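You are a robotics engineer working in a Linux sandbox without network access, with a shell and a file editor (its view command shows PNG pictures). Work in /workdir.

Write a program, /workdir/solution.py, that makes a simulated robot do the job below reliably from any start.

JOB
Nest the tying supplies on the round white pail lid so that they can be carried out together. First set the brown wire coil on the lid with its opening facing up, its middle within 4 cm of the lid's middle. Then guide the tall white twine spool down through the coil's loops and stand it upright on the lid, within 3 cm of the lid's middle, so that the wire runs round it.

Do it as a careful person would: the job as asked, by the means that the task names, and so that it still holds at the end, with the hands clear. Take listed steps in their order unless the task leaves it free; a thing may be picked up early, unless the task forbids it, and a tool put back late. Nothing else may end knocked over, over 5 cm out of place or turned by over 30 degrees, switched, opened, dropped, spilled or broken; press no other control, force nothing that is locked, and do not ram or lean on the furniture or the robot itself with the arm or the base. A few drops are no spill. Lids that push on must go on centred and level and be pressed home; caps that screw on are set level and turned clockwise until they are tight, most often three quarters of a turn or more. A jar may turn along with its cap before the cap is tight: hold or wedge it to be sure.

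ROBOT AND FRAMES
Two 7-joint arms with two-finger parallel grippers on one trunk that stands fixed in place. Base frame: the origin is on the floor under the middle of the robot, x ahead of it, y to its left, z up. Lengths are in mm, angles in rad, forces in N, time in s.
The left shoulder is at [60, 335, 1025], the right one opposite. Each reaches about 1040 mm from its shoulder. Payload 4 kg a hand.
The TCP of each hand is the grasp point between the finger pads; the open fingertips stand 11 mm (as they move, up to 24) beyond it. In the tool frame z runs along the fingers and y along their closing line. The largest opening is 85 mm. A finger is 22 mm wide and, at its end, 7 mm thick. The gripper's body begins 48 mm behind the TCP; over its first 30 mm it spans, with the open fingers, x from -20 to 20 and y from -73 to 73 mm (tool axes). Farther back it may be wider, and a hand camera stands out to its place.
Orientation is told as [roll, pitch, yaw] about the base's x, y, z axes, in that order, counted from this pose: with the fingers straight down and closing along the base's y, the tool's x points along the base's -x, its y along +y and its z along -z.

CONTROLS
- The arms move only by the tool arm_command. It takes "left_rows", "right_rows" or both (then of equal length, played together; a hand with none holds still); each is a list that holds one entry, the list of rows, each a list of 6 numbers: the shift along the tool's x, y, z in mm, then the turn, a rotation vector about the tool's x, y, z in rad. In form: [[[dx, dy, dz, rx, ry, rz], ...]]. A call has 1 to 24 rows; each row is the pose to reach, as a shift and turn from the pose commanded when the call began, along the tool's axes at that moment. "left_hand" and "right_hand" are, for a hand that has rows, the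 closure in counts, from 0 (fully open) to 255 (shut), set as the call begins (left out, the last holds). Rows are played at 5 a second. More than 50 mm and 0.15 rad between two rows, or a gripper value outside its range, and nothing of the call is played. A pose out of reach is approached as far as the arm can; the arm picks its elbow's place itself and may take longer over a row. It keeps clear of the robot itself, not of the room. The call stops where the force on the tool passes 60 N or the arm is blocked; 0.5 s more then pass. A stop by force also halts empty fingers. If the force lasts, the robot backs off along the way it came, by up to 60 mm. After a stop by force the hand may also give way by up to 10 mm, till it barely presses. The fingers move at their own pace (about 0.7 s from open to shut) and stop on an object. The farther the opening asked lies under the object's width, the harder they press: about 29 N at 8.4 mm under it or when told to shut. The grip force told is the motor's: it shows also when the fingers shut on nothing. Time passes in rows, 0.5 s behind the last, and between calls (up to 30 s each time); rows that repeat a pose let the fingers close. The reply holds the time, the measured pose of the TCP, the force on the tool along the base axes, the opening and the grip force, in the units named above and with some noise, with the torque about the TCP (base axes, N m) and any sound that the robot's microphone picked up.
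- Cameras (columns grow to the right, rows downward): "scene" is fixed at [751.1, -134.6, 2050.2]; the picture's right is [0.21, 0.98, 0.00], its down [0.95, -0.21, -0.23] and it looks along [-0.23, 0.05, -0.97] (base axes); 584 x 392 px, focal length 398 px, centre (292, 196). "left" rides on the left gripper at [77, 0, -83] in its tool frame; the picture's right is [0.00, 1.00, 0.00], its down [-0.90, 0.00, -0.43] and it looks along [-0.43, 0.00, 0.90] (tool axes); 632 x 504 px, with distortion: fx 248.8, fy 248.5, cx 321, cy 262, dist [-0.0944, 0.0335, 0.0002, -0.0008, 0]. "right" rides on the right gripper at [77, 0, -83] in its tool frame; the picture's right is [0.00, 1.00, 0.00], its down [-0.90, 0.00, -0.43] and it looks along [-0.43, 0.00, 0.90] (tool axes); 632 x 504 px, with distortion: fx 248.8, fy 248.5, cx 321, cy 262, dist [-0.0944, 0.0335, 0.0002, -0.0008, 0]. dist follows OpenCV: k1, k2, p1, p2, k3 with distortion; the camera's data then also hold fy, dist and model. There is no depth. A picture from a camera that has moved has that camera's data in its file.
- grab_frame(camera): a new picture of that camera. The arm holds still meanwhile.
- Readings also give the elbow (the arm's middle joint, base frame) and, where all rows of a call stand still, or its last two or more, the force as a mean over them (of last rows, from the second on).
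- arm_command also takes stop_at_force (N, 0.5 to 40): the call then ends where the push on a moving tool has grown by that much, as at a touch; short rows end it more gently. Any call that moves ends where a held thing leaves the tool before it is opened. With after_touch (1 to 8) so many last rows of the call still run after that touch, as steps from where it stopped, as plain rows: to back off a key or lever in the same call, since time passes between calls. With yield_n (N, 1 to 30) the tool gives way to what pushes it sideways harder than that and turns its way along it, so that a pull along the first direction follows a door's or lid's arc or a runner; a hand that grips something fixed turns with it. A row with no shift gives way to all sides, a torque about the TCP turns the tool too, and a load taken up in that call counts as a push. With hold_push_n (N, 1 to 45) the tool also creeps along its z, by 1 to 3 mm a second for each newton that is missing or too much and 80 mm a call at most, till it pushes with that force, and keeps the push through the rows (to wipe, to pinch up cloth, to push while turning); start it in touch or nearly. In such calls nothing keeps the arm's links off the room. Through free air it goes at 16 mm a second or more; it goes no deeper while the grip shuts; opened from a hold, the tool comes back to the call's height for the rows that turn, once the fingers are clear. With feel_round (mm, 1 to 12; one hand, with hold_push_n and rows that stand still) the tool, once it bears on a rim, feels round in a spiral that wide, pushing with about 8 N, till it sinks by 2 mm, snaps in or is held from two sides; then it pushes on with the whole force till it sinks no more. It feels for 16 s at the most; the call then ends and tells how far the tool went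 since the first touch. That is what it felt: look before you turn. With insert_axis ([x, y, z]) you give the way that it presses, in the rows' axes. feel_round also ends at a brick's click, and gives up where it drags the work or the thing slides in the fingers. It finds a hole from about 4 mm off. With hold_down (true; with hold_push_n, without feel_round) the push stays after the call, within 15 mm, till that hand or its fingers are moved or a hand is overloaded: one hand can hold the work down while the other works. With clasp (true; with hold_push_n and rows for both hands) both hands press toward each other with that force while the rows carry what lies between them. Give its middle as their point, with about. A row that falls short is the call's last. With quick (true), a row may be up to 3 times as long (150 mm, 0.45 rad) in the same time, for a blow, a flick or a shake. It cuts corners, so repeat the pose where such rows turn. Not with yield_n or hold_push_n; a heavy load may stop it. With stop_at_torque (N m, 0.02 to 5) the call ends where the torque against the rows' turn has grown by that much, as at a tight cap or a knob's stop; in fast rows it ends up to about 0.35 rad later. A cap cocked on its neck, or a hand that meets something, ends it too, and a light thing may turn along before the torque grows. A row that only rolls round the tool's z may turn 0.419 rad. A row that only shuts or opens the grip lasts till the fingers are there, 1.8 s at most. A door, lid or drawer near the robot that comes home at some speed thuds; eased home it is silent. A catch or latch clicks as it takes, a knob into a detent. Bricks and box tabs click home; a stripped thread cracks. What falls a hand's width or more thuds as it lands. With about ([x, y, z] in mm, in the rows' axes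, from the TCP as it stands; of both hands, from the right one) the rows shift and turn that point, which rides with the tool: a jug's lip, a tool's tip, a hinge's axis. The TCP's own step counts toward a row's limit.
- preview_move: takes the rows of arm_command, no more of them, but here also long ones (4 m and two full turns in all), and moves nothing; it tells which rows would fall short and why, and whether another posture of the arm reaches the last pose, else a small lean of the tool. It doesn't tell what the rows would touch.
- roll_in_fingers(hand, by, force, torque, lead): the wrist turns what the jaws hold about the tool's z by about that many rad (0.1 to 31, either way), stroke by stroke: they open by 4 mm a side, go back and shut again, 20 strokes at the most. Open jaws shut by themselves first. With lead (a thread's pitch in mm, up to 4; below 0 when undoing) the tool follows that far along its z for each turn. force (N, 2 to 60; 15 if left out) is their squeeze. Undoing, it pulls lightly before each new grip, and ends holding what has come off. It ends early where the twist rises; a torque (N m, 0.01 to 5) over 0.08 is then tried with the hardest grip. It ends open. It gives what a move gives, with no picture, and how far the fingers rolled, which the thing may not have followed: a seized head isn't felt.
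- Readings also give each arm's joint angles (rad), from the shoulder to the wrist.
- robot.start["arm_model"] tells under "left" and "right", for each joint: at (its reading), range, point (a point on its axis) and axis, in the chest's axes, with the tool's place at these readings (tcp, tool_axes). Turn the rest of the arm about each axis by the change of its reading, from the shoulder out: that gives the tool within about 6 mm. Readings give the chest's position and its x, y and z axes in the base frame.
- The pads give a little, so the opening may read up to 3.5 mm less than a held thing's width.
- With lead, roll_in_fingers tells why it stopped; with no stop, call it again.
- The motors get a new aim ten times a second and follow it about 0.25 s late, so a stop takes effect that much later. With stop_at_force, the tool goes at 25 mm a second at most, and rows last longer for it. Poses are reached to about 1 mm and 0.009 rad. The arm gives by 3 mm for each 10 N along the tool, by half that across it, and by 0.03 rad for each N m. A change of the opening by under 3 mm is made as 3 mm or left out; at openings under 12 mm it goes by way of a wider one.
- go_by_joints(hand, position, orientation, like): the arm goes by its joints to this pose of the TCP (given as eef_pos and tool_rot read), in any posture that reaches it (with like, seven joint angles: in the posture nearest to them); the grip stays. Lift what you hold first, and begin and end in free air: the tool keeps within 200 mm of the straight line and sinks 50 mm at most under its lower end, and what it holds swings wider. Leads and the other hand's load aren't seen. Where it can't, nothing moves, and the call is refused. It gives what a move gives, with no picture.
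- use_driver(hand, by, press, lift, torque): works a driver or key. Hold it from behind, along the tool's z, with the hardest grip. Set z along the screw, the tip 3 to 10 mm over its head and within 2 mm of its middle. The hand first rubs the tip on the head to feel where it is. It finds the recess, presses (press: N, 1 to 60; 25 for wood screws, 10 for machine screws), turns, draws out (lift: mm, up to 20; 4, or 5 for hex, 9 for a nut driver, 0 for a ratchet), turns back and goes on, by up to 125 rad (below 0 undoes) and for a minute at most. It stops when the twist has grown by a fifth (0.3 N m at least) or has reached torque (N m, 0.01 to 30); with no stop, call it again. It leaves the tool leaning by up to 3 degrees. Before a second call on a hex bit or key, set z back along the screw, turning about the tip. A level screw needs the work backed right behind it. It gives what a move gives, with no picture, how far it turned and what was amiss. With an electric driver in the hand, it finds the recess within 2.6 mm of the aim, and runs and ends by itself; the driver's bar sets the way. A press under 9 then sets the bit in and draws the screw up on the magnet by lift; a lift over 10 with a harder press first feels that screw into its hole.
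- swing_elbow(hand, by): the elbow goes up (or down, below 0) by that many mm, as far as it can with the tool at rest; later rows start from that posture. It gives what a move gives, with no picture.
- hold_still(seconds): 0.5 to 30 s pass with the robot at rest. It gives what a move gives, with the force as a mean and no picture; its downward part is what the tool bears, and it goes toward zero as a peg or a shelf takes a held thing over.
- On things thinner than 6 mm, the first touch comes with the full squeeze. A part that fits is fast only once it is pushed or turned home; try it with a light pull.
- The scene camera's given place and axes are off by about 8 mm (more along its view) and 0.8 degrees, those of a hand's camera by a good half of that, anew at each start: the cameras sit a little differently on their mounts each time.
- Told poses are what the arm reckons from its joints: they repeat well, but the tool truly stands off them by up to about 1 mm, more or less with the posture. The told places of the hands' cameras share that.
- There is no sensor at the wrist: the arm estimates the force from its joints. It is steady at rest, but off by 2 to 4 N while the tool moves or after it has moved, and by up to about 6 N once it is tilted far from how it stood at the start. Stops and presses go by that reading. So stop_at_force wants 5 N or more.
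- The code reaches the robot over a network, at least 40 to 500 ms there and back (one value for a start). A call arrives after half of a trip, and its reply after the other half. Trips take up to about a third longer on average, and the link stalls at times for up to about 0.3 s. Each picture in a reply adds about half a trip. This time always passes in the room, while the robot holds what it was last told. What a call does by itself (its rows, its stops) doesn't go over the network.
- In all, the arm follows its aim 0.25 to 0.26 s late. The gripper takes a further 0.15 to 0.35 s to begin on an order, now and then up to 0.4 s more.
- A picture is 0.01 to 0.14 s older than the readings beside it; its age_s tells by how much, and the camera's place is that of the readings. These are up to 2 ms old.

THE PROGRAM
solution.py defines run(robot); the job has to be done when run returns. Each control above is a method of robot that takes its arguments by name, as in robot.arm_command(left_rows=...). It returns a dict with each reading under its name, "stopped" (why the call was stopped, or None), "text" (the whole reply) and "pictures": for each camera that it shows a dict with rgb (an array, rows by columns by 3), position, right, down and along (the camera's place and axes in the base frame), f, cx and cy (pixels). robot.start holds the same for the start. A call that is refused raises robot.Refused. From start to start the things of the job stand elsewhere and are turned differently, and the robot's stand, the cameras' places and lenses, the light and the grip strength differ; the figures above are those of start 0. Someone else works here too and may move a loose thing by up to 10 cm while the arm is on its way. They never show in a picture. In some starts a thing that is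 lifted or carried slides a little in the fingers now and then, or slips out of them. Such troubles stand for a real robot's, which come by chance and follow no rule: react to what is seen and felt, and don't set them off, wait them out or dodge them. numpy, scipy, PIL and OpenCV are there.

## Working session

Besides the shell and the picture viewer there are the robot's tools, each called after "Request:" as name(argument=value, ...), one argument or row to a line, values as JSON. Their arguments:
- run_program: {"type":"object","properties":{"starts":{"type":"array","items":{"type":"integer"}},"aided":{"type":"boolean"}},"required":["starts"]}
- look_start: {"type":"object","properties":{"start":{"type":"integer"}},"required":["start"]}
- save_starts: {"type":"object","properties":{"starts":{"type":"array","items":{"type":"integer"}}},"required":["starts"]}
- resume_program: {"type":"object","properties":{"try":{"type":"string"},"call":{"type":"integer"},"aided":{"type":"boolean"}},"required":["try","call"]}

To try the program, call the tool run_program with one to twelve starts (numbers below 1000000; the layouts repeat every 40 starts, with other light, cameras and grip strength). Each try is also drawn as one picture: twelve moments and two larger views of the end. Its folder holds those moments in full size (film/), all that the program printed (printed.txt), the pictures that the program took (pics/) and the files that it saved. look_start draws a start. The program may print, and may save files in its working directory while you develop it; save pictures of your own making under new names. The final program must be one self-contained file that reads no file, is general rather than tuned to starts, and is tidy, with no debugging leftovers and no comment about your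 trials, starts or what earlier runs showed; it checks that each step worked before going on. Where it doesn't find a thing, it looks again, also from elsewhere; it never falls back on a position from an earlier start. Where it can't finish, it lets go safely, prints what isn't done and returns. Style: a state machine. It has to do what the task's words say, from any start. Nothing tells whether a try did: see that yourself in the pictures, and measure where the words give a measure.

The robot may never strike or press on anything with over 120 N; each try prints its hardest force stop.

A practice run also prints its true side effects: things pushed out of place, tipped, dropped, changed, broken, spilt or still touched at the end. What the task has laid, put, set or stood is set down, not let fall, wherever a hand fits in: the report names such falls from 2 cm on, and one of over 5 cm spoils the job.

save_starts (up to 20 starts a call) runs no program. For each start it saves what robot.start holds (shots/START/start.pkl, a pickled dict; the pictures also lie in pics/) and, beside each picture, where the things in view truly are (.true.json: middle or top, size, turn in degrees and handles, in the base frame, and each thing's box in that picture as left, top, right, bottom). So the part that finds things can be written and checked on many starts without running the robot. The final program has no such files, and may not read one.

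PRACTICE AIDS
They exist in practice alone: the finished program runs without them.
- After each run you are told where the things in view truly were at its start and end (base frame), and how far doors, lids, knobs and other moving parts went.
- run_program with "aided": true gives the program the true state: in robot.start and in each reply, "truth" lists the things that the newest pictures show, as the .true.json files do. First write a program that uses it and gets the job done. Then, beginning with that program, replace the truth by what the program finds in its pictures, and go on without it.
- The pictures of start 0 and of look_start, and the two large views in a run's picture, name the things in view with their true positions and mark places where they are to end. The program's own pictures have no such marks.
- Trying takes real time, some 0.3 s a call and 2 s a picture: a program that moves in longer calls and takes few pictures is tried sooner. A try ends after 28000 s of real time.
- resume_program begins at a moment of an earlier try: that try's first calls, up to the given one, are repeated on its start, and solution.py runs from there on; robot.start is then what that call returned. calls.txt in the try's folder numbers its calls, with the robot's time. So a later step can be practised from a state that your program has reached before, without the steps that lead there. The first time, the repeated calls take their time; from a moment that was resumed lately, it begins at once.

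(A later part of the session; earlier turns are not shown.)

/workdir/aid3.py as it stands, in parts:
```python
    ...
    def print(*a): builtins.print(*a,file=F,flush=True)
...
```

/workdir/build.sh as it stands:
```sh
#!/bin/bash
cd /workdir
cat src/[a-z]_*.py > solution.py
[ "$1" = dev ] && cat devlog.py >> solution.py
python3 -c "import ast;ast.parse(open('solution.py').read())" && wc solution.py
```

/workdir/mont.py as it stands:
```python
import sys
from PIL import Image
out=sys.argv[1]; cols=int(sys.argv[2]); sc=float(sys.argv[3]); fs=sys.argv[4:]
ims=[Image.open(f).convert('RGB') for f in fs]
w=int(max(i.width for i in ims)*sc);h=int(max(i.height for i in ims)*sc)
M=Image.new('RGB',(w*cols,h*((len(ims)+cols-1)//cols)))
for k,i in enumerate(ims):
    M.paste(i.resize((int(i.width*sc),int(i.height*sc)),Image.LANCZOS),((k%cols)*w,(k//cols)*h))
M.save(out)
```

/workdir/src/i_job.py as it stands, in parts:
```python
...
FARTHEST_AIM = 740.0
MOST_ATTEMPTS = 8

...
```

Request:
run_program(
  starts=[1000,1004,1009,1013,1016,1021,1024,1027,1032,1036],
)

```text
start 1000: the program ran to its end; ended at 190 s after 70 calls; force stops 0; side effects: none; picture: runs/037_start1000/film.png
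truly, at the start (base frame, mm): wire coil middle [759.0, -362.0, 933.0], turned 66.0 degrees; pail lid middle [649.0, 17.0, 872.0], turned -75.0 degrees; twine spool middle [546.0, 413.0, 947.0], turned -122.0 degrees; glass stirring rod middle [789.0, 322.0, 864.0], turned -173.0 degrees
truly, at the end (base frame, mm): wire coil middle [649.0, 20.0, 957.0], turned 66.0 degrees; pail lid middle [649.0, 17.0, 872.0], turned -74.0 degrees; twine spool middle [650.0, 16.0, 971.0], turned -119.0 degrees; glass stirring rod middle [789.0, 322.0, 864.0], turned -173.0 degrees; tag roll middle [820.0, 478.0, 885.0], turned -175.0 degrees; fuel beaker middle [879.0, 162.0, 908.0], turned -85.0 degrees
truly, parts that move: tube spinner switch turns from 0 (shut) to 70 (open) degrees: 0 at the start, 0 to 0 on the way, 0 at the end; stirrer hotplate stir switch turns from 0 (shut) to 70 (open) degrees: 0 at the start, 0 to 0 on the way, 0 at the end; stirrer hotplate heat dial turns from 0 (shut) to 140 (open) degrees: 0 at the start, 0 to 0 on the way, 0 at the end; acidity meter switch slides from 0 (shut) to 12 (open) mm: -0 at the start, -0 to -0 on the way, -0 at the end
Done: the coil lies on the lid and the spool stands inside it.

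start 1004: the program ran to its end; ended at 134 s after 53 calls; force stops 0; side effects: none; picture: runs/037_start1004/film.png
truly, at the start (base frame, mm): wire coil middle [483.0, -446.0, 933.0], turned -143.0 degrees; pail lid middle [524.0, -3.0, 872.0], turned 57.0 degrees; twine spool middle [568.0, 405.0, 947.0], turned -119.0 degrees; lye beaker middle [701.0, -137.0, 895.0], turned -96.0 degrees; magnetic stir bar middle [711.0, -229.0, 864.0], turned -106.0 degrees; methanol beaker middle [780.0, -246.0, 908.0], turned -96.0 degrees
truly, at the end (base frame, mm): wire coil middle [522.0, 3.0, 957.0], turned -114.0 degrees; pail lid middle [524.0, -3.0, 872.0], turned 57.0 degrees; twine spool middle [524.0, -8.0, 971.0], turned -134.0 degrees; glass stirring rod middle [673.0, 235.0, 864.0], turned 176.0 degrees; lye beaker middle [701.0, -137.0, 895.0], turned -96.0 degrees; magnetic stir bar middle [711.0, -229.0, 864.0], turned -106.0 degrees; tag roll middle [733.0, 382.0, 885.0], turned 174.0 degrees; methanol beaker middle [780.0, -246.0, 908.0], turned -96.0 degrees; fuel beaker middle [731.0, 61.0, 908.0], turned -96.0 degrees
truly, parts that move: acidity meter switch slides from 0 (shut) to 12 (open) mm: -0 at the start, -0 to -0 on the way, -0 at the end; bench scale tare key slides from 0 (shut) to 5 (open) mm: -0 at the start, -0 to -0 on the way, -0 at the end; label printer print key slides from 0 (shut) to 5 (open) mm: -0 at the start, -0 to -0 on the way, -0 at the end; stirrer hotplate stir switch turns from 0 (shut) to 70 (open) degrees: 0 at the start, 0 to 0 on the way, 0 at the end; flow cup cock turns from 0 (shut) to 90 (open) degrees: -0 at the start, -0 to -0 on the way, -0 at the end; stirrer hotplate heat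 dial turns from 0 (shut) to 140 (open) degrees: 0 at the start, 0 to 0 on the way, 0 at the end
Done: the coil lies on the lid and the spool stands inside it.

start 1009: the program ran to its end; ended at 166 s after 54 calls; force stops 0; side effects: none; picture: runs/037_start1009/film.png
truly, at the start (base frame, mm): wire coil middle [491.0, -344.0, 933.0], turned -80.0 degrees; pail lid middle [479.0, 18.0, 872.0], turned -150.0 degrees; twine spool middle [615.0, 436.0, 947.0], turned 143.0 degrees; lye beaker middle [694.0, -189.0, 895.0], turned -96.0 degrees; magnetic stir bar middle [704.0, -281.0, 864.0], turned -106.0 degrees; fuel beaker middle [725.0, 9.0, 908.0], turned -96.0 degrees; methanol beaker middle [773.0, -298.0, 908.0], turned -96.0 degrees; glass stirring rod middle [668.0, 183.0, 864.0], turned 176.0 degrees; oil beaker middle [803.0, -110.0, 908.0], turned -96.0 degrees
truly, at the end (base frame, mm): wire coil middle [479.0, 20.0, 956.0], turned -64.0 degrees; pail lid middle [479.0, 18.0, 872.0], turned -150.0 degrees; twine spool middle [477.0, 15.0, 971.0], turned 128.0 degrees; lye beaker middle [694.0, -189.0, 895.0], turned -96.0 degrees; glass stirring rod middle [668.0, 183.0, 864.0], turned 176.0 degrees; magnetic stir bar middle [704.0, -281.0, 864.0], turned -106.0 degrees; tag roll middle [728.0, 330.0, 885.0], turned 174.0 degrees
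truly, parts that move: acidity meter switch slides from 0 (shut) to 12 (open) mm: -0 at the start, -0 to -0 on the way, -0 at the end; bench scale tare key slides from 0 (shut) to 5 (open) mm: -0 at the start, -0 to -0 on the way, -0 at the end; label printer print key slides from 0 (shut) to 5 (open) mm: -0 at the start, -0 to -0 on the way, -0 at the end
Done: the coil lies on the lid and the spool stands inside it.

start 1013: the program ran to its end; ended at 181 s after 72 calls; force stops 0; side effects: none; picture: runs/037_start1013/film.png
truly, at the start (base frame, mm): wire coil middle [419.0, -110.0, 933.0], turned -86.0 degrees; pail lid middle [434.0, 196.0, 872.0], turned -95.0 degrees; twine spool middle [456.0, 463.0, 947.0], turned 76.0 degrees; glass stirring rod middle [573.0, 359.0, 864.0], turned -171.0 degrees; lye beaker middle [681.0, 1.0, 895.0], turned -83.0 degrees; tag roll middle [600.0, 515.0, 885.0], turned -173.0 degrees; fuel beaker middle [667.0, 201.0, 908.0], turned -83.0 degrees; magnetic stir bar middle [711.0, -86.0, 864.0], turned -93.0 degrees; catch beaker middle [756.0, 302.0, 908.0], turned -83.0 degrees; oil beaker middle [770.0, 103.0, 908.0], turned -83.0 degrees
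truly, at the end (base frame, mm): wire coil middle [432.0, 199.0, 956.0], turned -86.0 degrees; pail lid middle [434.0, 196.0, 872.0], turned -95.0 degrees; twine spool middle [434.0, 192.0, 971.0], turned 74.0 degrees; tag roll middle [600.0, 515.0, 885.0], turned -173.0 degrees; glass stirring rod middle [573.0, 359.0, 864.0], turned -171.0 degrees; acidity meter switch middle [579.0, 692.0, 886.0], slid to -0.0 (shut 0.0, open 12.0); lye beaker middle [681.0, 1.0, 895.0], turned -83.0 degrees; acidity meter middle [570.0, 762.0, 871.0], turned -173.0 degrees
truly, parts that move: acidity meter switch slides from 0 (shut) to 12 (open) mm: -0 at the start, -0 to -0 on the way, -0 at the end; label printer print key slides from 0 (shut) to 5 (open) mm: -0 at the start, -0 to -0 on the way, -0 at the end; bench scale tare key slides from 0 (shut) to 5 (open) mm: -0 at the start, -0 to -0 on the way, -0 at the end
Done: the coil lies on the lid and the spool stands inside it.

start 1016: the program ran to its end; ended at 156 s after 50 calls; force stops 0; side effects: none; picture: runs/037_start1016/film.png
truly, at the start (base frame, mm): wire coil middle [498.0, -236.0, 933.0], turned -109.0 degrees; pail lid middle [403.0, 66.0, 872.0], turned 98.0 degrees; twine spool middle [380.0, 465.0, 947.0], turned -122.0 degrees; glass stirring rod middle [595.0, 274.0, 864.0], turned -176.0 degrees; tag roll middle [633.0, 428.0, 885.0], turned -178.0 degrees; fuel beaker middle [677.0, 110.0, 908.0], turned -88.0 degrees; lye beaker middle [675.0, -91.0, 895.0], turned -88.0 degrees
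truly, at the end (base frame, mm): wire coil middle [402.0, 68.0, 956.0], turned -110.0 degrees; pail lid middle [403.0, 66.0, 872.0], turned 98.0 degrees; twine spool middle [404.0, 64.0, 971.0], turned -123.0 degrees; glass stirring rod middle [595.0, 274.0, 864.0], turned -176.0 degrees; tag roll middle [633.0, 428.0, 885.0], turned -178.0 degrees
truly, parts that move: acidity meter switch slides from 0 (shut) to 12 (open) mm: -0 at the start, -0 to -0 on the way, -0 at the end
Done: the coil lies on the lid and the spool stands inside it.

start 1021: the program ran to its end; ended at 146 s after 50 calls; force stops 0; side effects: none; picture: runs/037_start1021/film.png
truly, at the start (base frame, mm): wire coil middle [716.0, -439.0, 933.0], turned 39.0 degrees; pail lid middle [638.0, -8.0, 872.0], turned -2.0 degrees; twine spool middle [673.0, 477.0, 947.0], turned 103.0 degrees
truly, at the end (base frame, mm): wire coil middle [637.0, -3.0, 957.0], turned 68.0 degrees; pail lid middle [638.0, -8.0, 872.0], turned -2.0 degrees; twine spool middle [638.0, -14.0, 971.0], turned 103.0 degrees; glass stirring rod middle [805.0, 278.0, 864.0], turned -177.0 degrees; tag roll middle [847.0, 431.0, 885.0], turned -179.0 degrees; fuel beaker middle [884.0, 112.0, 908.0], turned -89.0 degrees
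truly, parts that move: burette stopcock turns from 0 (shut) to 90 (open) degrees: -0 at the start, -0 to -0 on the way, -0 at the end; tube spinner switch turns from 0 (shut) to 70 (open) degrees: 0 at the start, 0 to 0 on the way, 0 at the end; stirrer hotplate stir switch turns from 0 (shut) to 70 (open) degrees: 0 at the start, 0 to 0 on the way, 0 at the end; stirrer hotplate heat dial turns from 0 (shut) to 140 (open) degrees: 0 at the start, 0 to 0 on the way, 0 at the end; flow cup cock turns from 0 (shut) to 90 (open) degrees: -0 at the start, -0 to -0 on the way, -0 at the end; acidity meter switch slides from 0 (shut) to 12 (open) mm: -0 at the start, -0 to -0 on the way, -0 at the end; bench scale tare key slides from 0 (shut) to 5 (open) mm: -0 at the start, -0 to -0 on the way, -0 at the end; label printer print key slides from 0 (shut) to 5 (open) mm: -0 at the start, -0 to -0 on the way, -0 at the end
Done: the coil lies on the lid and the spool stands inside it.

start 1024: the program ran to its end; ended at 365 s after 150 calls; force stops 0; side effects: none; picture: runs/037_start1024/film.png
truly, at the start (base frame, mm): wire coil middle [481.0, -183.0, 933.0], turned -83.0 degrees; pail lid middle [414.0, 135.0, 872.0], turned -87.0 degrees; twine spool middle [455.0, 593.0, 947.0], turned 164.0 degrees; lye beaker middle [685.0, -24.0, 895.0], turned -85.0 degrees; glass stirring rod middle [589.0, 337.0, 864.0], turned -173.0 degrees; fuel beaker middle [678.0, 176.0, 908.0], turned -85.0 degrees; magnetic stir bar middle [713.0, -112.0, 864.0], turned -95.0 degrees
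truly, at the end (base frame, mm): wire coil middle [414.0, 139.0, 956.0], turned -83.0 degrees; pail lid middle [414.0, 136.0, 872.0], turned -87.0 degrees; twine spool middle [415.0, 132.0, 971.0], turned 159.0 degrees; glass stirring rod middle [589.0, 337.0, 864.0], turned -173.0 degrees; tag roll middle [621.0, 493.0, 885.0], turned -175.0 degrees
truly, parts that move: acidity meter switch slides from 0 (shut) to 12 (open) mm: -0 at the start, -0 to -0 on the way, -0 at the end; bench scale tare key slides from 0 (shut) to 5 (open) mm: -0 at the start, -0 to -0 on the way, -0 at the end; label printer print key slides from 0 (shut) to 5 (open) mm: -0 at the start, -0 to -0 on the way, -0 at the end
Done: the coil lies on the lid and the spool stands inside it.

start 1027: the program ran to its end; ended at 141 s after 53 calls; force stops 0; side effects: none; picture: runs/037_start1027/film.png
truly, at the start (base frame, mm): wire coil middle [457.0, -443.0, 933.0], turned -69.0 degrees; pail lid middle [414.0, -34.0, 872.0], turned 26.0 degrees; twine spool middle [360.0, 240.0, 947.0], turned 174.0 degrees; fuel beaker middle [670.0, 20.0, 908.0], turned -94.0 degrees; glass stirring rod middle [606.0, 192.0, 864.0], turned 178.0 degrees; magnetic stir bar middle [662.0, -270.0, 864.0], turned -104.0 degrees; lye beaker middle [648.0, -179.0, 895.0], turned -94.0 degrees; methanol beaker middle [731.0, -285.0, 908.0], turned -94.0 degrees; titration beaker middle [717.0, -494.0, 898.0], turned -94.0 degrees; catch beaker middle [776.0, 103.0, 908.0], turned -94.0 degrees; oil beaker middle [753.0, -96.0, 908.0], turned -94.0 degrees
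truly, at the end (base frame, mm): wire coil middle [415.0, -32.0, 957.0], turned -67.0 degrees; pail lid middle [414.0, -34.0, 872.0], turned 26.0 degrees; twine spool middle [414.0, -37.0, 971.0], turned -159.0 degrees; glass stirring rod middle [606.0, 192.0, 864.0], turned 178.0 degrees; lye beaker middle [648.0, -179.0, 895.0], turned -94.0 degrees; tag roll middle [661.0, 341.0, 885.0], turned 176.0 degrees; magnetic stir bar middle [662.0, -270.0, 864.0], turned -104.0 degrees
truly, parts that move: acidity meter switch slides from 0 (shut) to 12 (open) mm: -0 at the start, -0 to -0 on the way, -0 at the end
Done: the coil lies on the lid and the spool stands inside it.

start 1032: the program ran to its end; ended at 161 s after 52 calls; force stops 0; side effects: none; picture: runs/037_start1032/film.png
truly, at the start (base frame, mm): wire coil middle [426.0, -504.0, 933.0], turned -52.0 degrees; pail lid middle [446.0, 71.0, 872.0], turned 87.0 degrees; twine spool middle [580.0, 338.0, 947.0], turned 112.0 degrees; lye beaker middle [669.0, -170.0, 895.0], turned -96.0 degrees; magnetic stir bar middle [679.0, -261.0, 864.0], turned -106.0 degrees; glass stirring rod middle [644.0, 203.0, 864.0], turned 176.0 degrees; methanol beaker middle [748.0, -279.0, 908.0], turned -96.0 degrees; fuel beaker middle [700.0, 28.0, 908.0], turned -96.0 degrees
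truly, at the end (base frame, mm): wire coil middle [446.0, 71.0, 956.0], turned -68.0 degrees; pail lid middle [446.0, 71.0, 872.0], turned 87.0 degrees; twine spool middle [447.0, 65.0, 971.0], turned 112.0 degrees; lye beaker middle [669.0, -170.0, 895.0], turned -96.0 degrees; magnetic stir bar middle [679.0, -261.0, 864.0], turned -106.0 degrees; glass stirring rod middle [644.0, 203.0, 864.0], turned 176.0 degrees; tag roll middle [705.0, 350.0, 885.0], turned 174.0 degrees
truly, parts that move: acidity meter switch slides from 0 (shut) to 12 (open) mm: -0 at the start, -0 to -0 on the way, -0 at the end; label printer print key slides from 0 (shut) to 5 (open) mm: -0 at the start, -0 to -0 on the way, -0 at the end; bench scale tare key slides from 0 (shut) to 5 (open) mm: -0 at the start, -0 to -0 on the way, -0 at the end
Done: the coil lies on the lid and the spool stands inside it.

start 1036: the program ran to its end; ended at 136 s after 53 calls; force stops 0; side effects: none; picture: runs/037_start1036/film.png
truly, at the start (base frame, mm): wire coil middle [737.0, -425.0, 933.0], turned 100.0 degrees; pail lid middle [634.0, 16.0, 872.0], turned 18.0 degrees; twine spool middle [590.0, 387.0, 947.0], turned 128.0 degrees
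truly, at the end (base frame, mm): wire coil middle [633.0, 19.0, 957.0], turned 130.0 degrees; pail lid middle [634.0, 16.0, 872.0], turned 18.0 degrees; twine spool middle [634.0, 13.0, 971.0], turned 99.0 degrees; glass stirring rod middle [798.0, 263.0, 864.0], turned -177.0 degrees; tag roll middle [840.0, 417.0, 885.0], turned -179.0 degrees; lye beaker middle [871.0, -103.0, 895.0], turned -89.0 degrees
truly, parts that move: stirrer hotplate heat dial turns from 0 (shut) to 140 (open) degrees: 0 at the start, 0 to 0 on the way, 0 at the end; stirrer hotplate stir switch turns from 0 (shut) to 70 (open) degrees: 0 at the start, 0 to 0 on the way, 0 at the end; acidity meter switch slides from 0 (shut) to 12 (open) mm: -0 at the start, -0 to -0 on the way, -0 at the end
Done: the coil lies on the lid and the spool stands inside it.
```

```bash
cd /workdir; for s in 1000 1013 1024; do echo == $s; awk '{printf "%s:%s(%.1f) ", $1, substr($4,1,2), $2-p; p=$2} END{print ""}' runs/037_start$s/calls.txt; ls runs/037_start$s/pics | grep png | tr '\n' ' '; echo; done
```

```text
== 1000
1:ar(3.2) 2:go(3.8) 3:gr(0.4) 4:go(6.5) 5:gr(0.4) 6:go(8.9) 7:gr(0.4) 8:go(7.0) 9:go(10.4) 10:ar(2.3) 11:gr(0.3) 12:ar(1.9) 13:gr(0.3) 14:ar(2.2) 15:ar(4.0) 16:ar(2.2) 17:ar(2.1) 18:gr(0.4) 19:ar(5.1) 20:gr(0.4) 21:ar(1.8) 22:ar(3.2) 23:ar(2.0) 24:ar(2.9) 25:ar(1.7) 26:ar(2.1) 27:go(13.5) 28:gr(0.3) 29:go(6.6) 30:gr(0.4) 31:go(6.0) 32:ar(1.7) 33:gr(0.3) 34:ar(2.0) 35:gr(0.3) 36:ar(3.7) 37:ar(1.9) 38:ar(2.2) 39:ar(1.4) 40:ar(1.6) 41:gr(0.4) 42:ar(2.4) 43:ar(2.9) 44:go(3.8) 45:gr(0.3) 46:gr(0.8) 47:gr(0.6) 48:go(7.1) 49:gr(0.4) 50:go(5.8) 51:ar(1.6) 52:gr(0.4) 53:ar(2.0) 54:gr(0.4) 55:ar(3.6) 56:ar(1.9) 57:ar(1.5) 58:gr(0.3) 59:ar(3.2) 60:ar(1.8) 61:ar(2.9) 62:ar(3.4) 63:gr(0.4) 64:ar(7.5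) 65:ar(3.0) 66:ar(1.8) 67:ar(3.1) 68:go(7.5) 69:gr(0.3) 70:gr(0.8) 
000_left.png 000_right.png 000_scene.png 004_left.png 007_left.png 010_right.png 016_right.png 018_right.png 025_left.png 028_left.png 039_left.png 042_left.png 046_left.png 048_left.png 056_right.png 061_right.png 062_right.png 063_left.png 066_left.png 070_left.png 072_left.png 077_right.png 083_right.png 091_right.png 092_right.png 
== 1013
1:go(16.3) 2:gr(0.1) 3:go(7.4) 4:gr(0.1) 5:ar(2.0) 6:go(4.3) 7:gr(0.0) 8:go(8.0) 9:go(6.2) 10:ar(2.0) 11:gr(0.1) 12:ar(1.3) 13:gr(0.1) 14:ar(1.1) 15:ar(3.6) 16:ar(2.4) 17:ar(1.7) 18:gr(0.1) 19:ar(4.0) 20:gr(0.0) 21:ar(1.4) 22:ar(2.6) 23:ar(2.0) 24:ar(2.5) 25:ar(1.6) 26:ar(1.8) 27:go(4.5) 28:gr(0.0) 29:go(7.6) 30:gr(0.1) 31:go(8.7) 32:ar(1.5) 33:gr(0.1) 34:ar(1.4) 35:gr(0.1) 36:ar(3.2) 37:ar(2.2) 38:ar(1.2) 39:gr(0.0) 40:ar(1.9) 41:ar(1.6) 42:ar(2.0) 43:ar(1.2) 44:ar(2.2) 45:ar(2.3) 46:go(12.5) 47:gr(0.0) 48:go(7.6) 49:gr(0.1) 50:go(8.6) 51:ar(1.4) 52:gr(0.0) 53:ar(1.5) 54:gr(0.0) 55:ar(1.1) 56:ar(3.1) 57:ar(2.0) 58:ar(1.2) 59:gr(0.1) 60:ar(1.0) 61:ar(1.6) 62:ar(2.5) 63:ar(3.0) 64:gr(0.3) 65:ar(6.8) 66:ar(2.5) 67:ar(1.5) 68:ar(2.6) 69:ar(1.2) 70:go(2.6) 71:gr(0.1) 72:gr(1.8) 
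000_left.png 000_right.png 000_scene.png 003_left.png 006_left.png 010_right.png 016_right.png 018_right.png 024_left.png 027_left.png 037_left.png 040_left.png 044_left.png 046_left.png 051_right.png 062_right.png 065_left.png 069_left.png 071_left.png 077_right.png 083_right.png 091_right.png 092_right.png 
== 1024
1:go(8.3) 2:gr(0.3) 3:go(11.8) 4:gr(0.4) 5:go(8.5) 6:gr(0.3) 7:go(12.2) 8:go(9.8) 9:ar(2.2) 10:gr(0.3) 11:ar(1.8) 12:gr(0.3) 13:ar(1.4) 14:ar(3.9) 15:ar(2.1) 16:ar(2.3) 17:gr(0.3) 18:ar(4.2) 19:gr(0.3) 20:ar(1.7) 21:gr(0.2) 22:ar(1.8) 23:ar(2.8) 24:ar(2.2) 25:ar(2.8) 26:ar(1.9) 27:ar(2.0) 28:go(13.1) 29:gr(0.3) 30:go(8.0) 31:gr(0.3) 32:go(7.1) 33:ar(1.6) 34:gr(0.4) 35:ar(1.8) 36:gr(0.3) 37:ar(3.5) 38:ar(1.7) 39:ar(1.6) 40:ar(1.4) 41:ar(1.4) 42:gr(0.3) 43:ar(2.4) 44:ar(2.6) 45:go(3.7) 46:gr(0.3) 47:gr(0.5) 48:gr(0.6) 49:go(8.3) 50:gr(0.3) 51:go(7.2) 52:ar(1.7) 53:gr(0.3) 54:ar(1.8) 55:gr(0.3) 56:ar(3.6) 57:ar(2.0) 58:ar(2.2) 59:ar(1.4) 60:ar(1.4) 61:gr(0.3) 62:ar(2.4) 63:ar(2.6) 64:go(3.7) 65:gr(0.3) 66:gr(0.6) 67:gr(0.4) 68:go(8.4) 69:gr(0.3) 70:go(7.2) 71:ar(1.6) 72:gr(0.3) 73:ar(1.8) 74:gr(0.3) 75:ar(3.5) 76:ar(1.9) 77:ar(2.0) 78:ar(1.4) 79:ar(1.4) 80:gr(0.3) 81:ar(2.4) 82:ar(2.8) 83:go(3.7) 84:gr(0.3) 85:gr(0.6) 86:gr(0.5) 87:go(8.3) 88:gr(0.3) 89:go(7.2) 90:ar(1.6) 91:gr(0.4) 92:ar(1.8) 93:gr(0.2) 94:ar(3.5) 95:ar(2.4) 96:ar(1.4) 97:gr(0.3) 98:ar(3.4) 99:ar(1.4) 100:ar(1.4) 101:gr(0.3) 102:ar(2.5) 103:ar(2.8) 104:go(4.9) 105:gr(0.2) 106:gr(0.7) 107:gr(0.5) 108:go(7.9) 109:gr(0.3) 110:go(6.8) 111:ar(1.6) 112:gr(0.3) 113:ar(1.8) 114:gr(0.3) 115:ar(3.5) 116:ar(2.0) 117:ar(2.1) 118:ar(1.5) 119:ar(1.4) 120:gr(0.3) 121:ar(2.2) 122:ar(2.8) 123:go(3.9) 124:gr(0.4) 125:gr(0.5) 126:gr(0.5) 127:go(7.9) 128:gr(0.3) 129:go(6.8) 130:ar(1.6) 131:gr(0.4) 132:ar(1.9) 133:gr(0.3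) 134:ar(3.6) 135:ar(1.8) 136:ar(1.4) 137:gr(0.3) 138:ar(1.3) 139:ar(1.8) 140:ar(2.9) 141:ar(3.2) 142:gr(0.3) 143:ar(7.3) 144:ar(2.4) 145:ar(1.4) 146:ar(1.8) 147:ar(2.6) 148:go(6.2) 149:gr(0.3) 150:gr(0.5) 
000_left.png 000_right.png 000_scene.png 003_left.png 006_left.png 009_right.png 015_right.png 017_right.png 024_left.png 027_left.png 029_left.png 040_left.png 043_left.png 047_left.png 049_left.png 056_right.png 062_right.png 063_right.png 064_left.png 067_left.png 071_left.png 073_left.png 080_right.png 085_right.png 086_right.png 087_left.png 090_left.png 093_left.png 096_left.png 103_right.png 107_right.png 108_right.png 109_left.png 112_left.png 115_left.png 117_left.png 122_right.png 126_right.png 131_right.png 132_right.png 133_left.png 136_left.png 139_left.png 141_left.png 148_right.png 153_right.png 154_right.png 155_left.png 157_left.png 161_left.png 163_left.png 167_right.png 173_right.png 181_right.png 182_right.png 
```

View /workdir/runs/037_start1024/film.png

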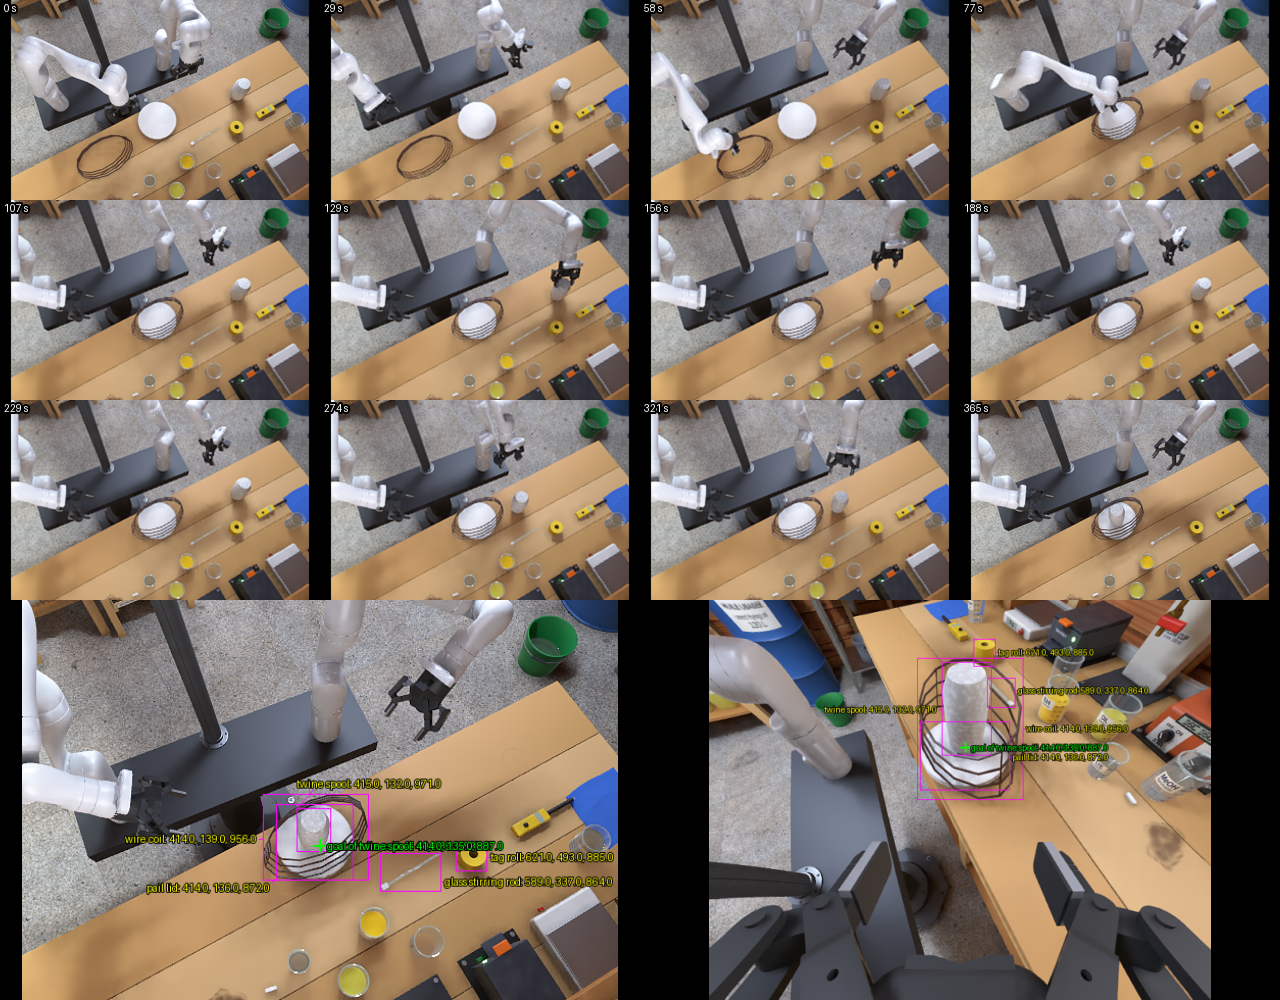

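```bash
cd /workdir; cat > probe.py <<'E'
def run(robot):
    s = robot.start
    for k in ("t", "stopped", "left_eef_pos", "left_tool_rot", "left_gripper_width", "left_gripper_force", "left_ft_force"):
        print(k, s.get(k))
    print([l for l in s["text"].split("\n") if not l.startswith(("left_", "right_", "chest"))])
    r = robot.grab_frame(camera="scene")
    for t in r.get("truth", []):
        if t["name"] == "twine spool":
            print(t["centre"], t.get("tilt"))
E
cp probe.py solution.py; sed -n 39p runs/037_start1024/calls.txt; sed -n 38p runs/037_start1000/calls.txt; sed -n 42p runs/037_start1013/calls.txt
a=runs/037_start1024/pics; python3 mont.py m3.png 4 0.75 $a/056_right.png $a/080_right.png $a/103_right.png $a/126_right.png $a/148_right.png runs/037_start1000/pics/056_right.png runs/037_start1013/pics/051_right.png runs/037_start1013/pics/062_right.png
```

```text
39 125.8 s arm_command
38 114.8 s arm_command
42 108.8 s arm_command
```

Request:
resume_program(
  try="037_start1024",
  call=39,
  aided=true,
)

```text
start 1024: the program ran to its end; ended at 126 s after 1 calls; force stops 0; side effects: twine ball is still touched; picture: runs/038_start1024/film.png
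truly, at the start (base frame, mm): wire coil middle [481.0, -183.0, 933.0], turned -83.0 degrees; pail lid middle [414.0, 135.0, 872.0], turned -87.0 degrees; twine spool middle [455.0, 593.0, 947.0], turned 164.0 degrees; lye beaker middle [685.0, -24.0, 895.0], turned -85.0 degrees; glass stirring rod middle [589.0, 337.0, 864.0], turned -173.0 degrees; fuel beaker middle [678.0, 176.0, 908.0], turned -85.0 degrees; magnetic stir bar middle [713.0, -112.0, 864.0], turned -95.0 degrees
truly, at the end (base frame, mm): wire coil middle [414.0, 139.0, 957.0], turned -83.0 degrees; pail lid middle [414.0, 136.0, 872.0], turned -87.0 degrees; twine spool middle [455.0, 593.0, 948.0], turned 164.0 degrees; acidity meter switch middle [605.0, 670.0, 886.0], slid to -0.0 (shut 0.0, open 12.0); tag roll middle [621.0, 493.0, 885.0], turned -175.0 degrees; acidity meter middle [599.0, 740.0, 871.0], turned -175.0 degrees; wash water beaker middle [716.0, 782.0, 908.0], turned -85.0 degrees; glass stirring rod middle [589.0, 337.0, 864.0], turned -173.0 degrees; bench scale tare key middle [813.0, 590.0, 879.0], slid to -0.0 (shut 0.0, open 5.0); bench rag middle [651.0, 924.0, 861.0], its own corners [[728.0, 1027.0, 861.0], [553.0, 1002.0, 861.0], [577.0, 826.0, 861.0], [752.0, 851.0, 861.0]], 100% lying open
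truly, parts that move: acidity meter switch slides from 0 (shut) to 12 (open) mm: -0 at the start, -0 to -0 on the way, -0 at the end; bench scale tare key slides from 0 (shut) to 5 (open) mm: -0 at the start, -0 to -0 on the way, -0 at the end
t 125.8
stopped None
left_eef_pos [452.8, 592.8, 1021.6]
left_tool_rot [-0.004, 0.524, 2.878]
left_gripper_width 74.4
left_gripper_force 18.3
left_ft_force [-1.0, 1.8, 1.3]
['t: 125.8', "left joints allow a turn about the tool's z of: [3.142, -4.712]"]
[455.0, 593.0, 948.0] 0
```

Request:
resume_program(
  try="037_start1000",
  call=38,
  aided=true,
)

```text
start 1000: the program ran to its end; ended at 116 s after 1 calls; force stops 0; side effects: twine ball is still touched; picture: runs/039_start1000/film.png
truly, at the start (base frame, mm): wire coil middle [759.0, -362.0, 933.0], turned 66.0 degrees; pail lid middle [649.0, 17.0, 872.0], turned -75.0 degrees; twine spool middle [546.0, 413.0, 947.0], turned -122.0 degrees; glass stirring rod middle [789.0, 322.0, 864.0], turned -173.0 degrees
truly, at the end (base frame, mm): wire coil middle [649.0, 20.0, 957.0], turned 66.0 degrees; pail lid middle [649.0, 17.0, 872.0], turned -74.0 degrees; twine spool middle [547.0, 413.0, 948.0], turned -121.0 degrees; glass stirring rod middle [789.0, 322.0, 864.0], turned -173.0 degrees; tag roll middle [820.0, 478.0, 885.0], turned -175.0 degrees; acidity meter switch middle [804.0, 655.0, 886.0], slid to -0.0 (shut 0.0, open 12.0); acidity meter middle [797.0, 726.0, 871.0], turned -175.0 degrees; fuel beaker middle [879.0, 162.0, 908.0], turned -85.0 degrees
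truly, parts that move: stirrer hotplate stir switch turns from 0 (shut) to 70 (open) degrees: 0 at the start, 0 to 0 on the way, 0 at the end; acidity meter switch slides from 0 (shut) to 12 (open) mm: -0 at the start, -0 to -0 on the way, -0 at the end
t 114.8
stopped None
left_eef_pos [543.7, 413.7, 1021.3]
left_tool_rot [-0.005, 0.522, 2.878]
left_gripper_width 74.9
left_gripper_force 39.2
left_ft_force [-2.0, -0.7, 2.6]
['t: 114.8', "left joints allow a turn about the tool's z of: [3.665, -4.189]"]
[547.0, 413.0, 948.0] 1
```

Request:
resume_program(
  try="037_start1013",
  call=42,
  aided=true,
)

```text
start 1013: the program ran to its end; ended at 109 s after 1 calls; force stops 0; side effects: twine ball was dropped, not set down; twine spool was let fall 6 cm into its place; picture: runs/040_start1013/film.png
truly, at the start (base frame, mm): wire coil middle [419.0, -110.0, 933.0], turned -86.0 degrees; pail lid middle [434.0, 196.0, 872.0], turned -95.0 degrees; twine spool middle [456.0, 463.0, 947.0], turned 76.0 degrees; glass stirring rod middle [573.0, 359.0, 864.0], turned -171.0 degrees; lye beaker middle [681.0, 1.0, 895.0], turned -83.0 degrees; tag roll middle [600.0, 515.0, 885.0], turned -173.0 degrees; fuel beaker middle [667.0, 201.0, 908.0], turned -83.0 degrees; magnetic stir bar middle [711.0, -86.0, 864.0], turned -93.0 degrees; catch beaker middle [756.0, 302.0, 908.0], turned -83.0 degrees; oil beaker middle [770.0, 103.0, 908.0], turned -83.0 degrees
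truly, at the end (base frame, mm): wire coil middle [432.0, 200.0, 957.0], turned -86.0 degrees; pail lid middle [434.0, 196.0, 872.0], turned -95.0 degrees; twine spool middle [455.0, 422.0, 948.0], turned 68.0 degrees; tag roll middle [600.0, 515.0, 885.0], turned -173.0 degrees; glass stirring rod middle [573.0, 359.0, 864.0], turned -171.0 degrees; acidity meter switch middle [579.0, 692.0, 886.0], slid to -0.0 (shut 0.0, open 12.0); fuel beaker middle [667.0, 201.0, 908.0], turned -83.0 degrees; catch beaker middle [756.0, 302.0, 908.0], turned -83.0 degrees; acidity meter middle [570.0, 762.0, 871.0], turned -173.0 degrees; lye beaker middle [681.0, 1.0, 895.0], turned -83.0 degrees; label printer print key middle [840.0, 408.0, 905.0], slid to -0.0 (shut 0.0, open 5.0)
truly, parts that move: acidity meter switch slides from 0 (shut) to 12 (open) mm: -0 at the start, -0 to -0 on the way, -0 at the end; label printer print key slides from 0 (shut) to 5 (open) mm: -0 at the start, -0 to -0 on the way, -0 at the end; bench scale tare key slides from 0 (shut) to 5 (open) mm: -0 at the start, -0 to -0 on the way, -0 at the end
t 108.8
stopped stopped in row 6 (left hand): the held thing left the tool; the commanded pose is now the measured one
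left_eef_pos [451.0, 423.7, 1120.6]
left_tool_rot [-0.004, 0.869, -2.154]
left_gripper_width 0.0
left_gripper_force 15.5
left_ft_force [-0.1, -2.2, 1.2]
['t: 108.8', "left joints allow a turn about the tool's z of: [4.712, -1.222]", 'stopped in row 6 (left hand): the held thing left the tool; the commanded pose is now the measured one']
[455.0, 422.0, 948.0] 0
```

```bash
cd /workdir && cp final_v5.py solution.py
```

```text
(no output)
```

View /workdir/m3.png

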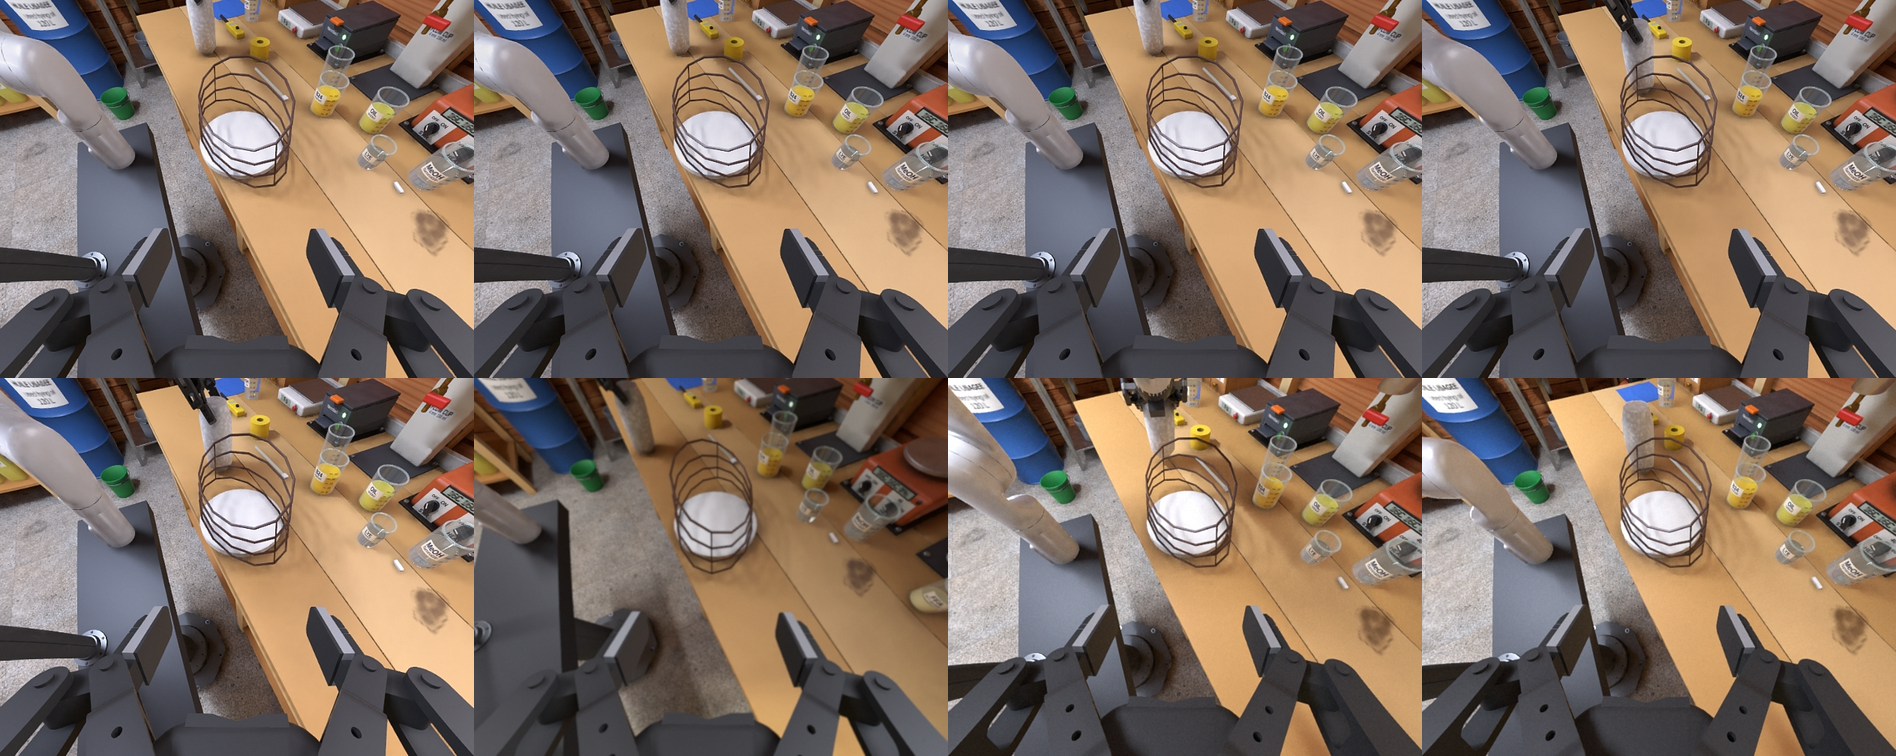

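```bash
cd /workdir && sed -i 's/^MOST_ATTEMPTS = 8$/MOST_ATTEMPTS = 16/' src/i_job.py && ./build.sh && diff final_v5.py solution.py; cp solution.py final_v6.py
```

```text
 1354  7886 65175 solution.py
1027c1027
< MOST_ATTEMPTS = 8
---
> MOST_ATTEMPTS = 16
```

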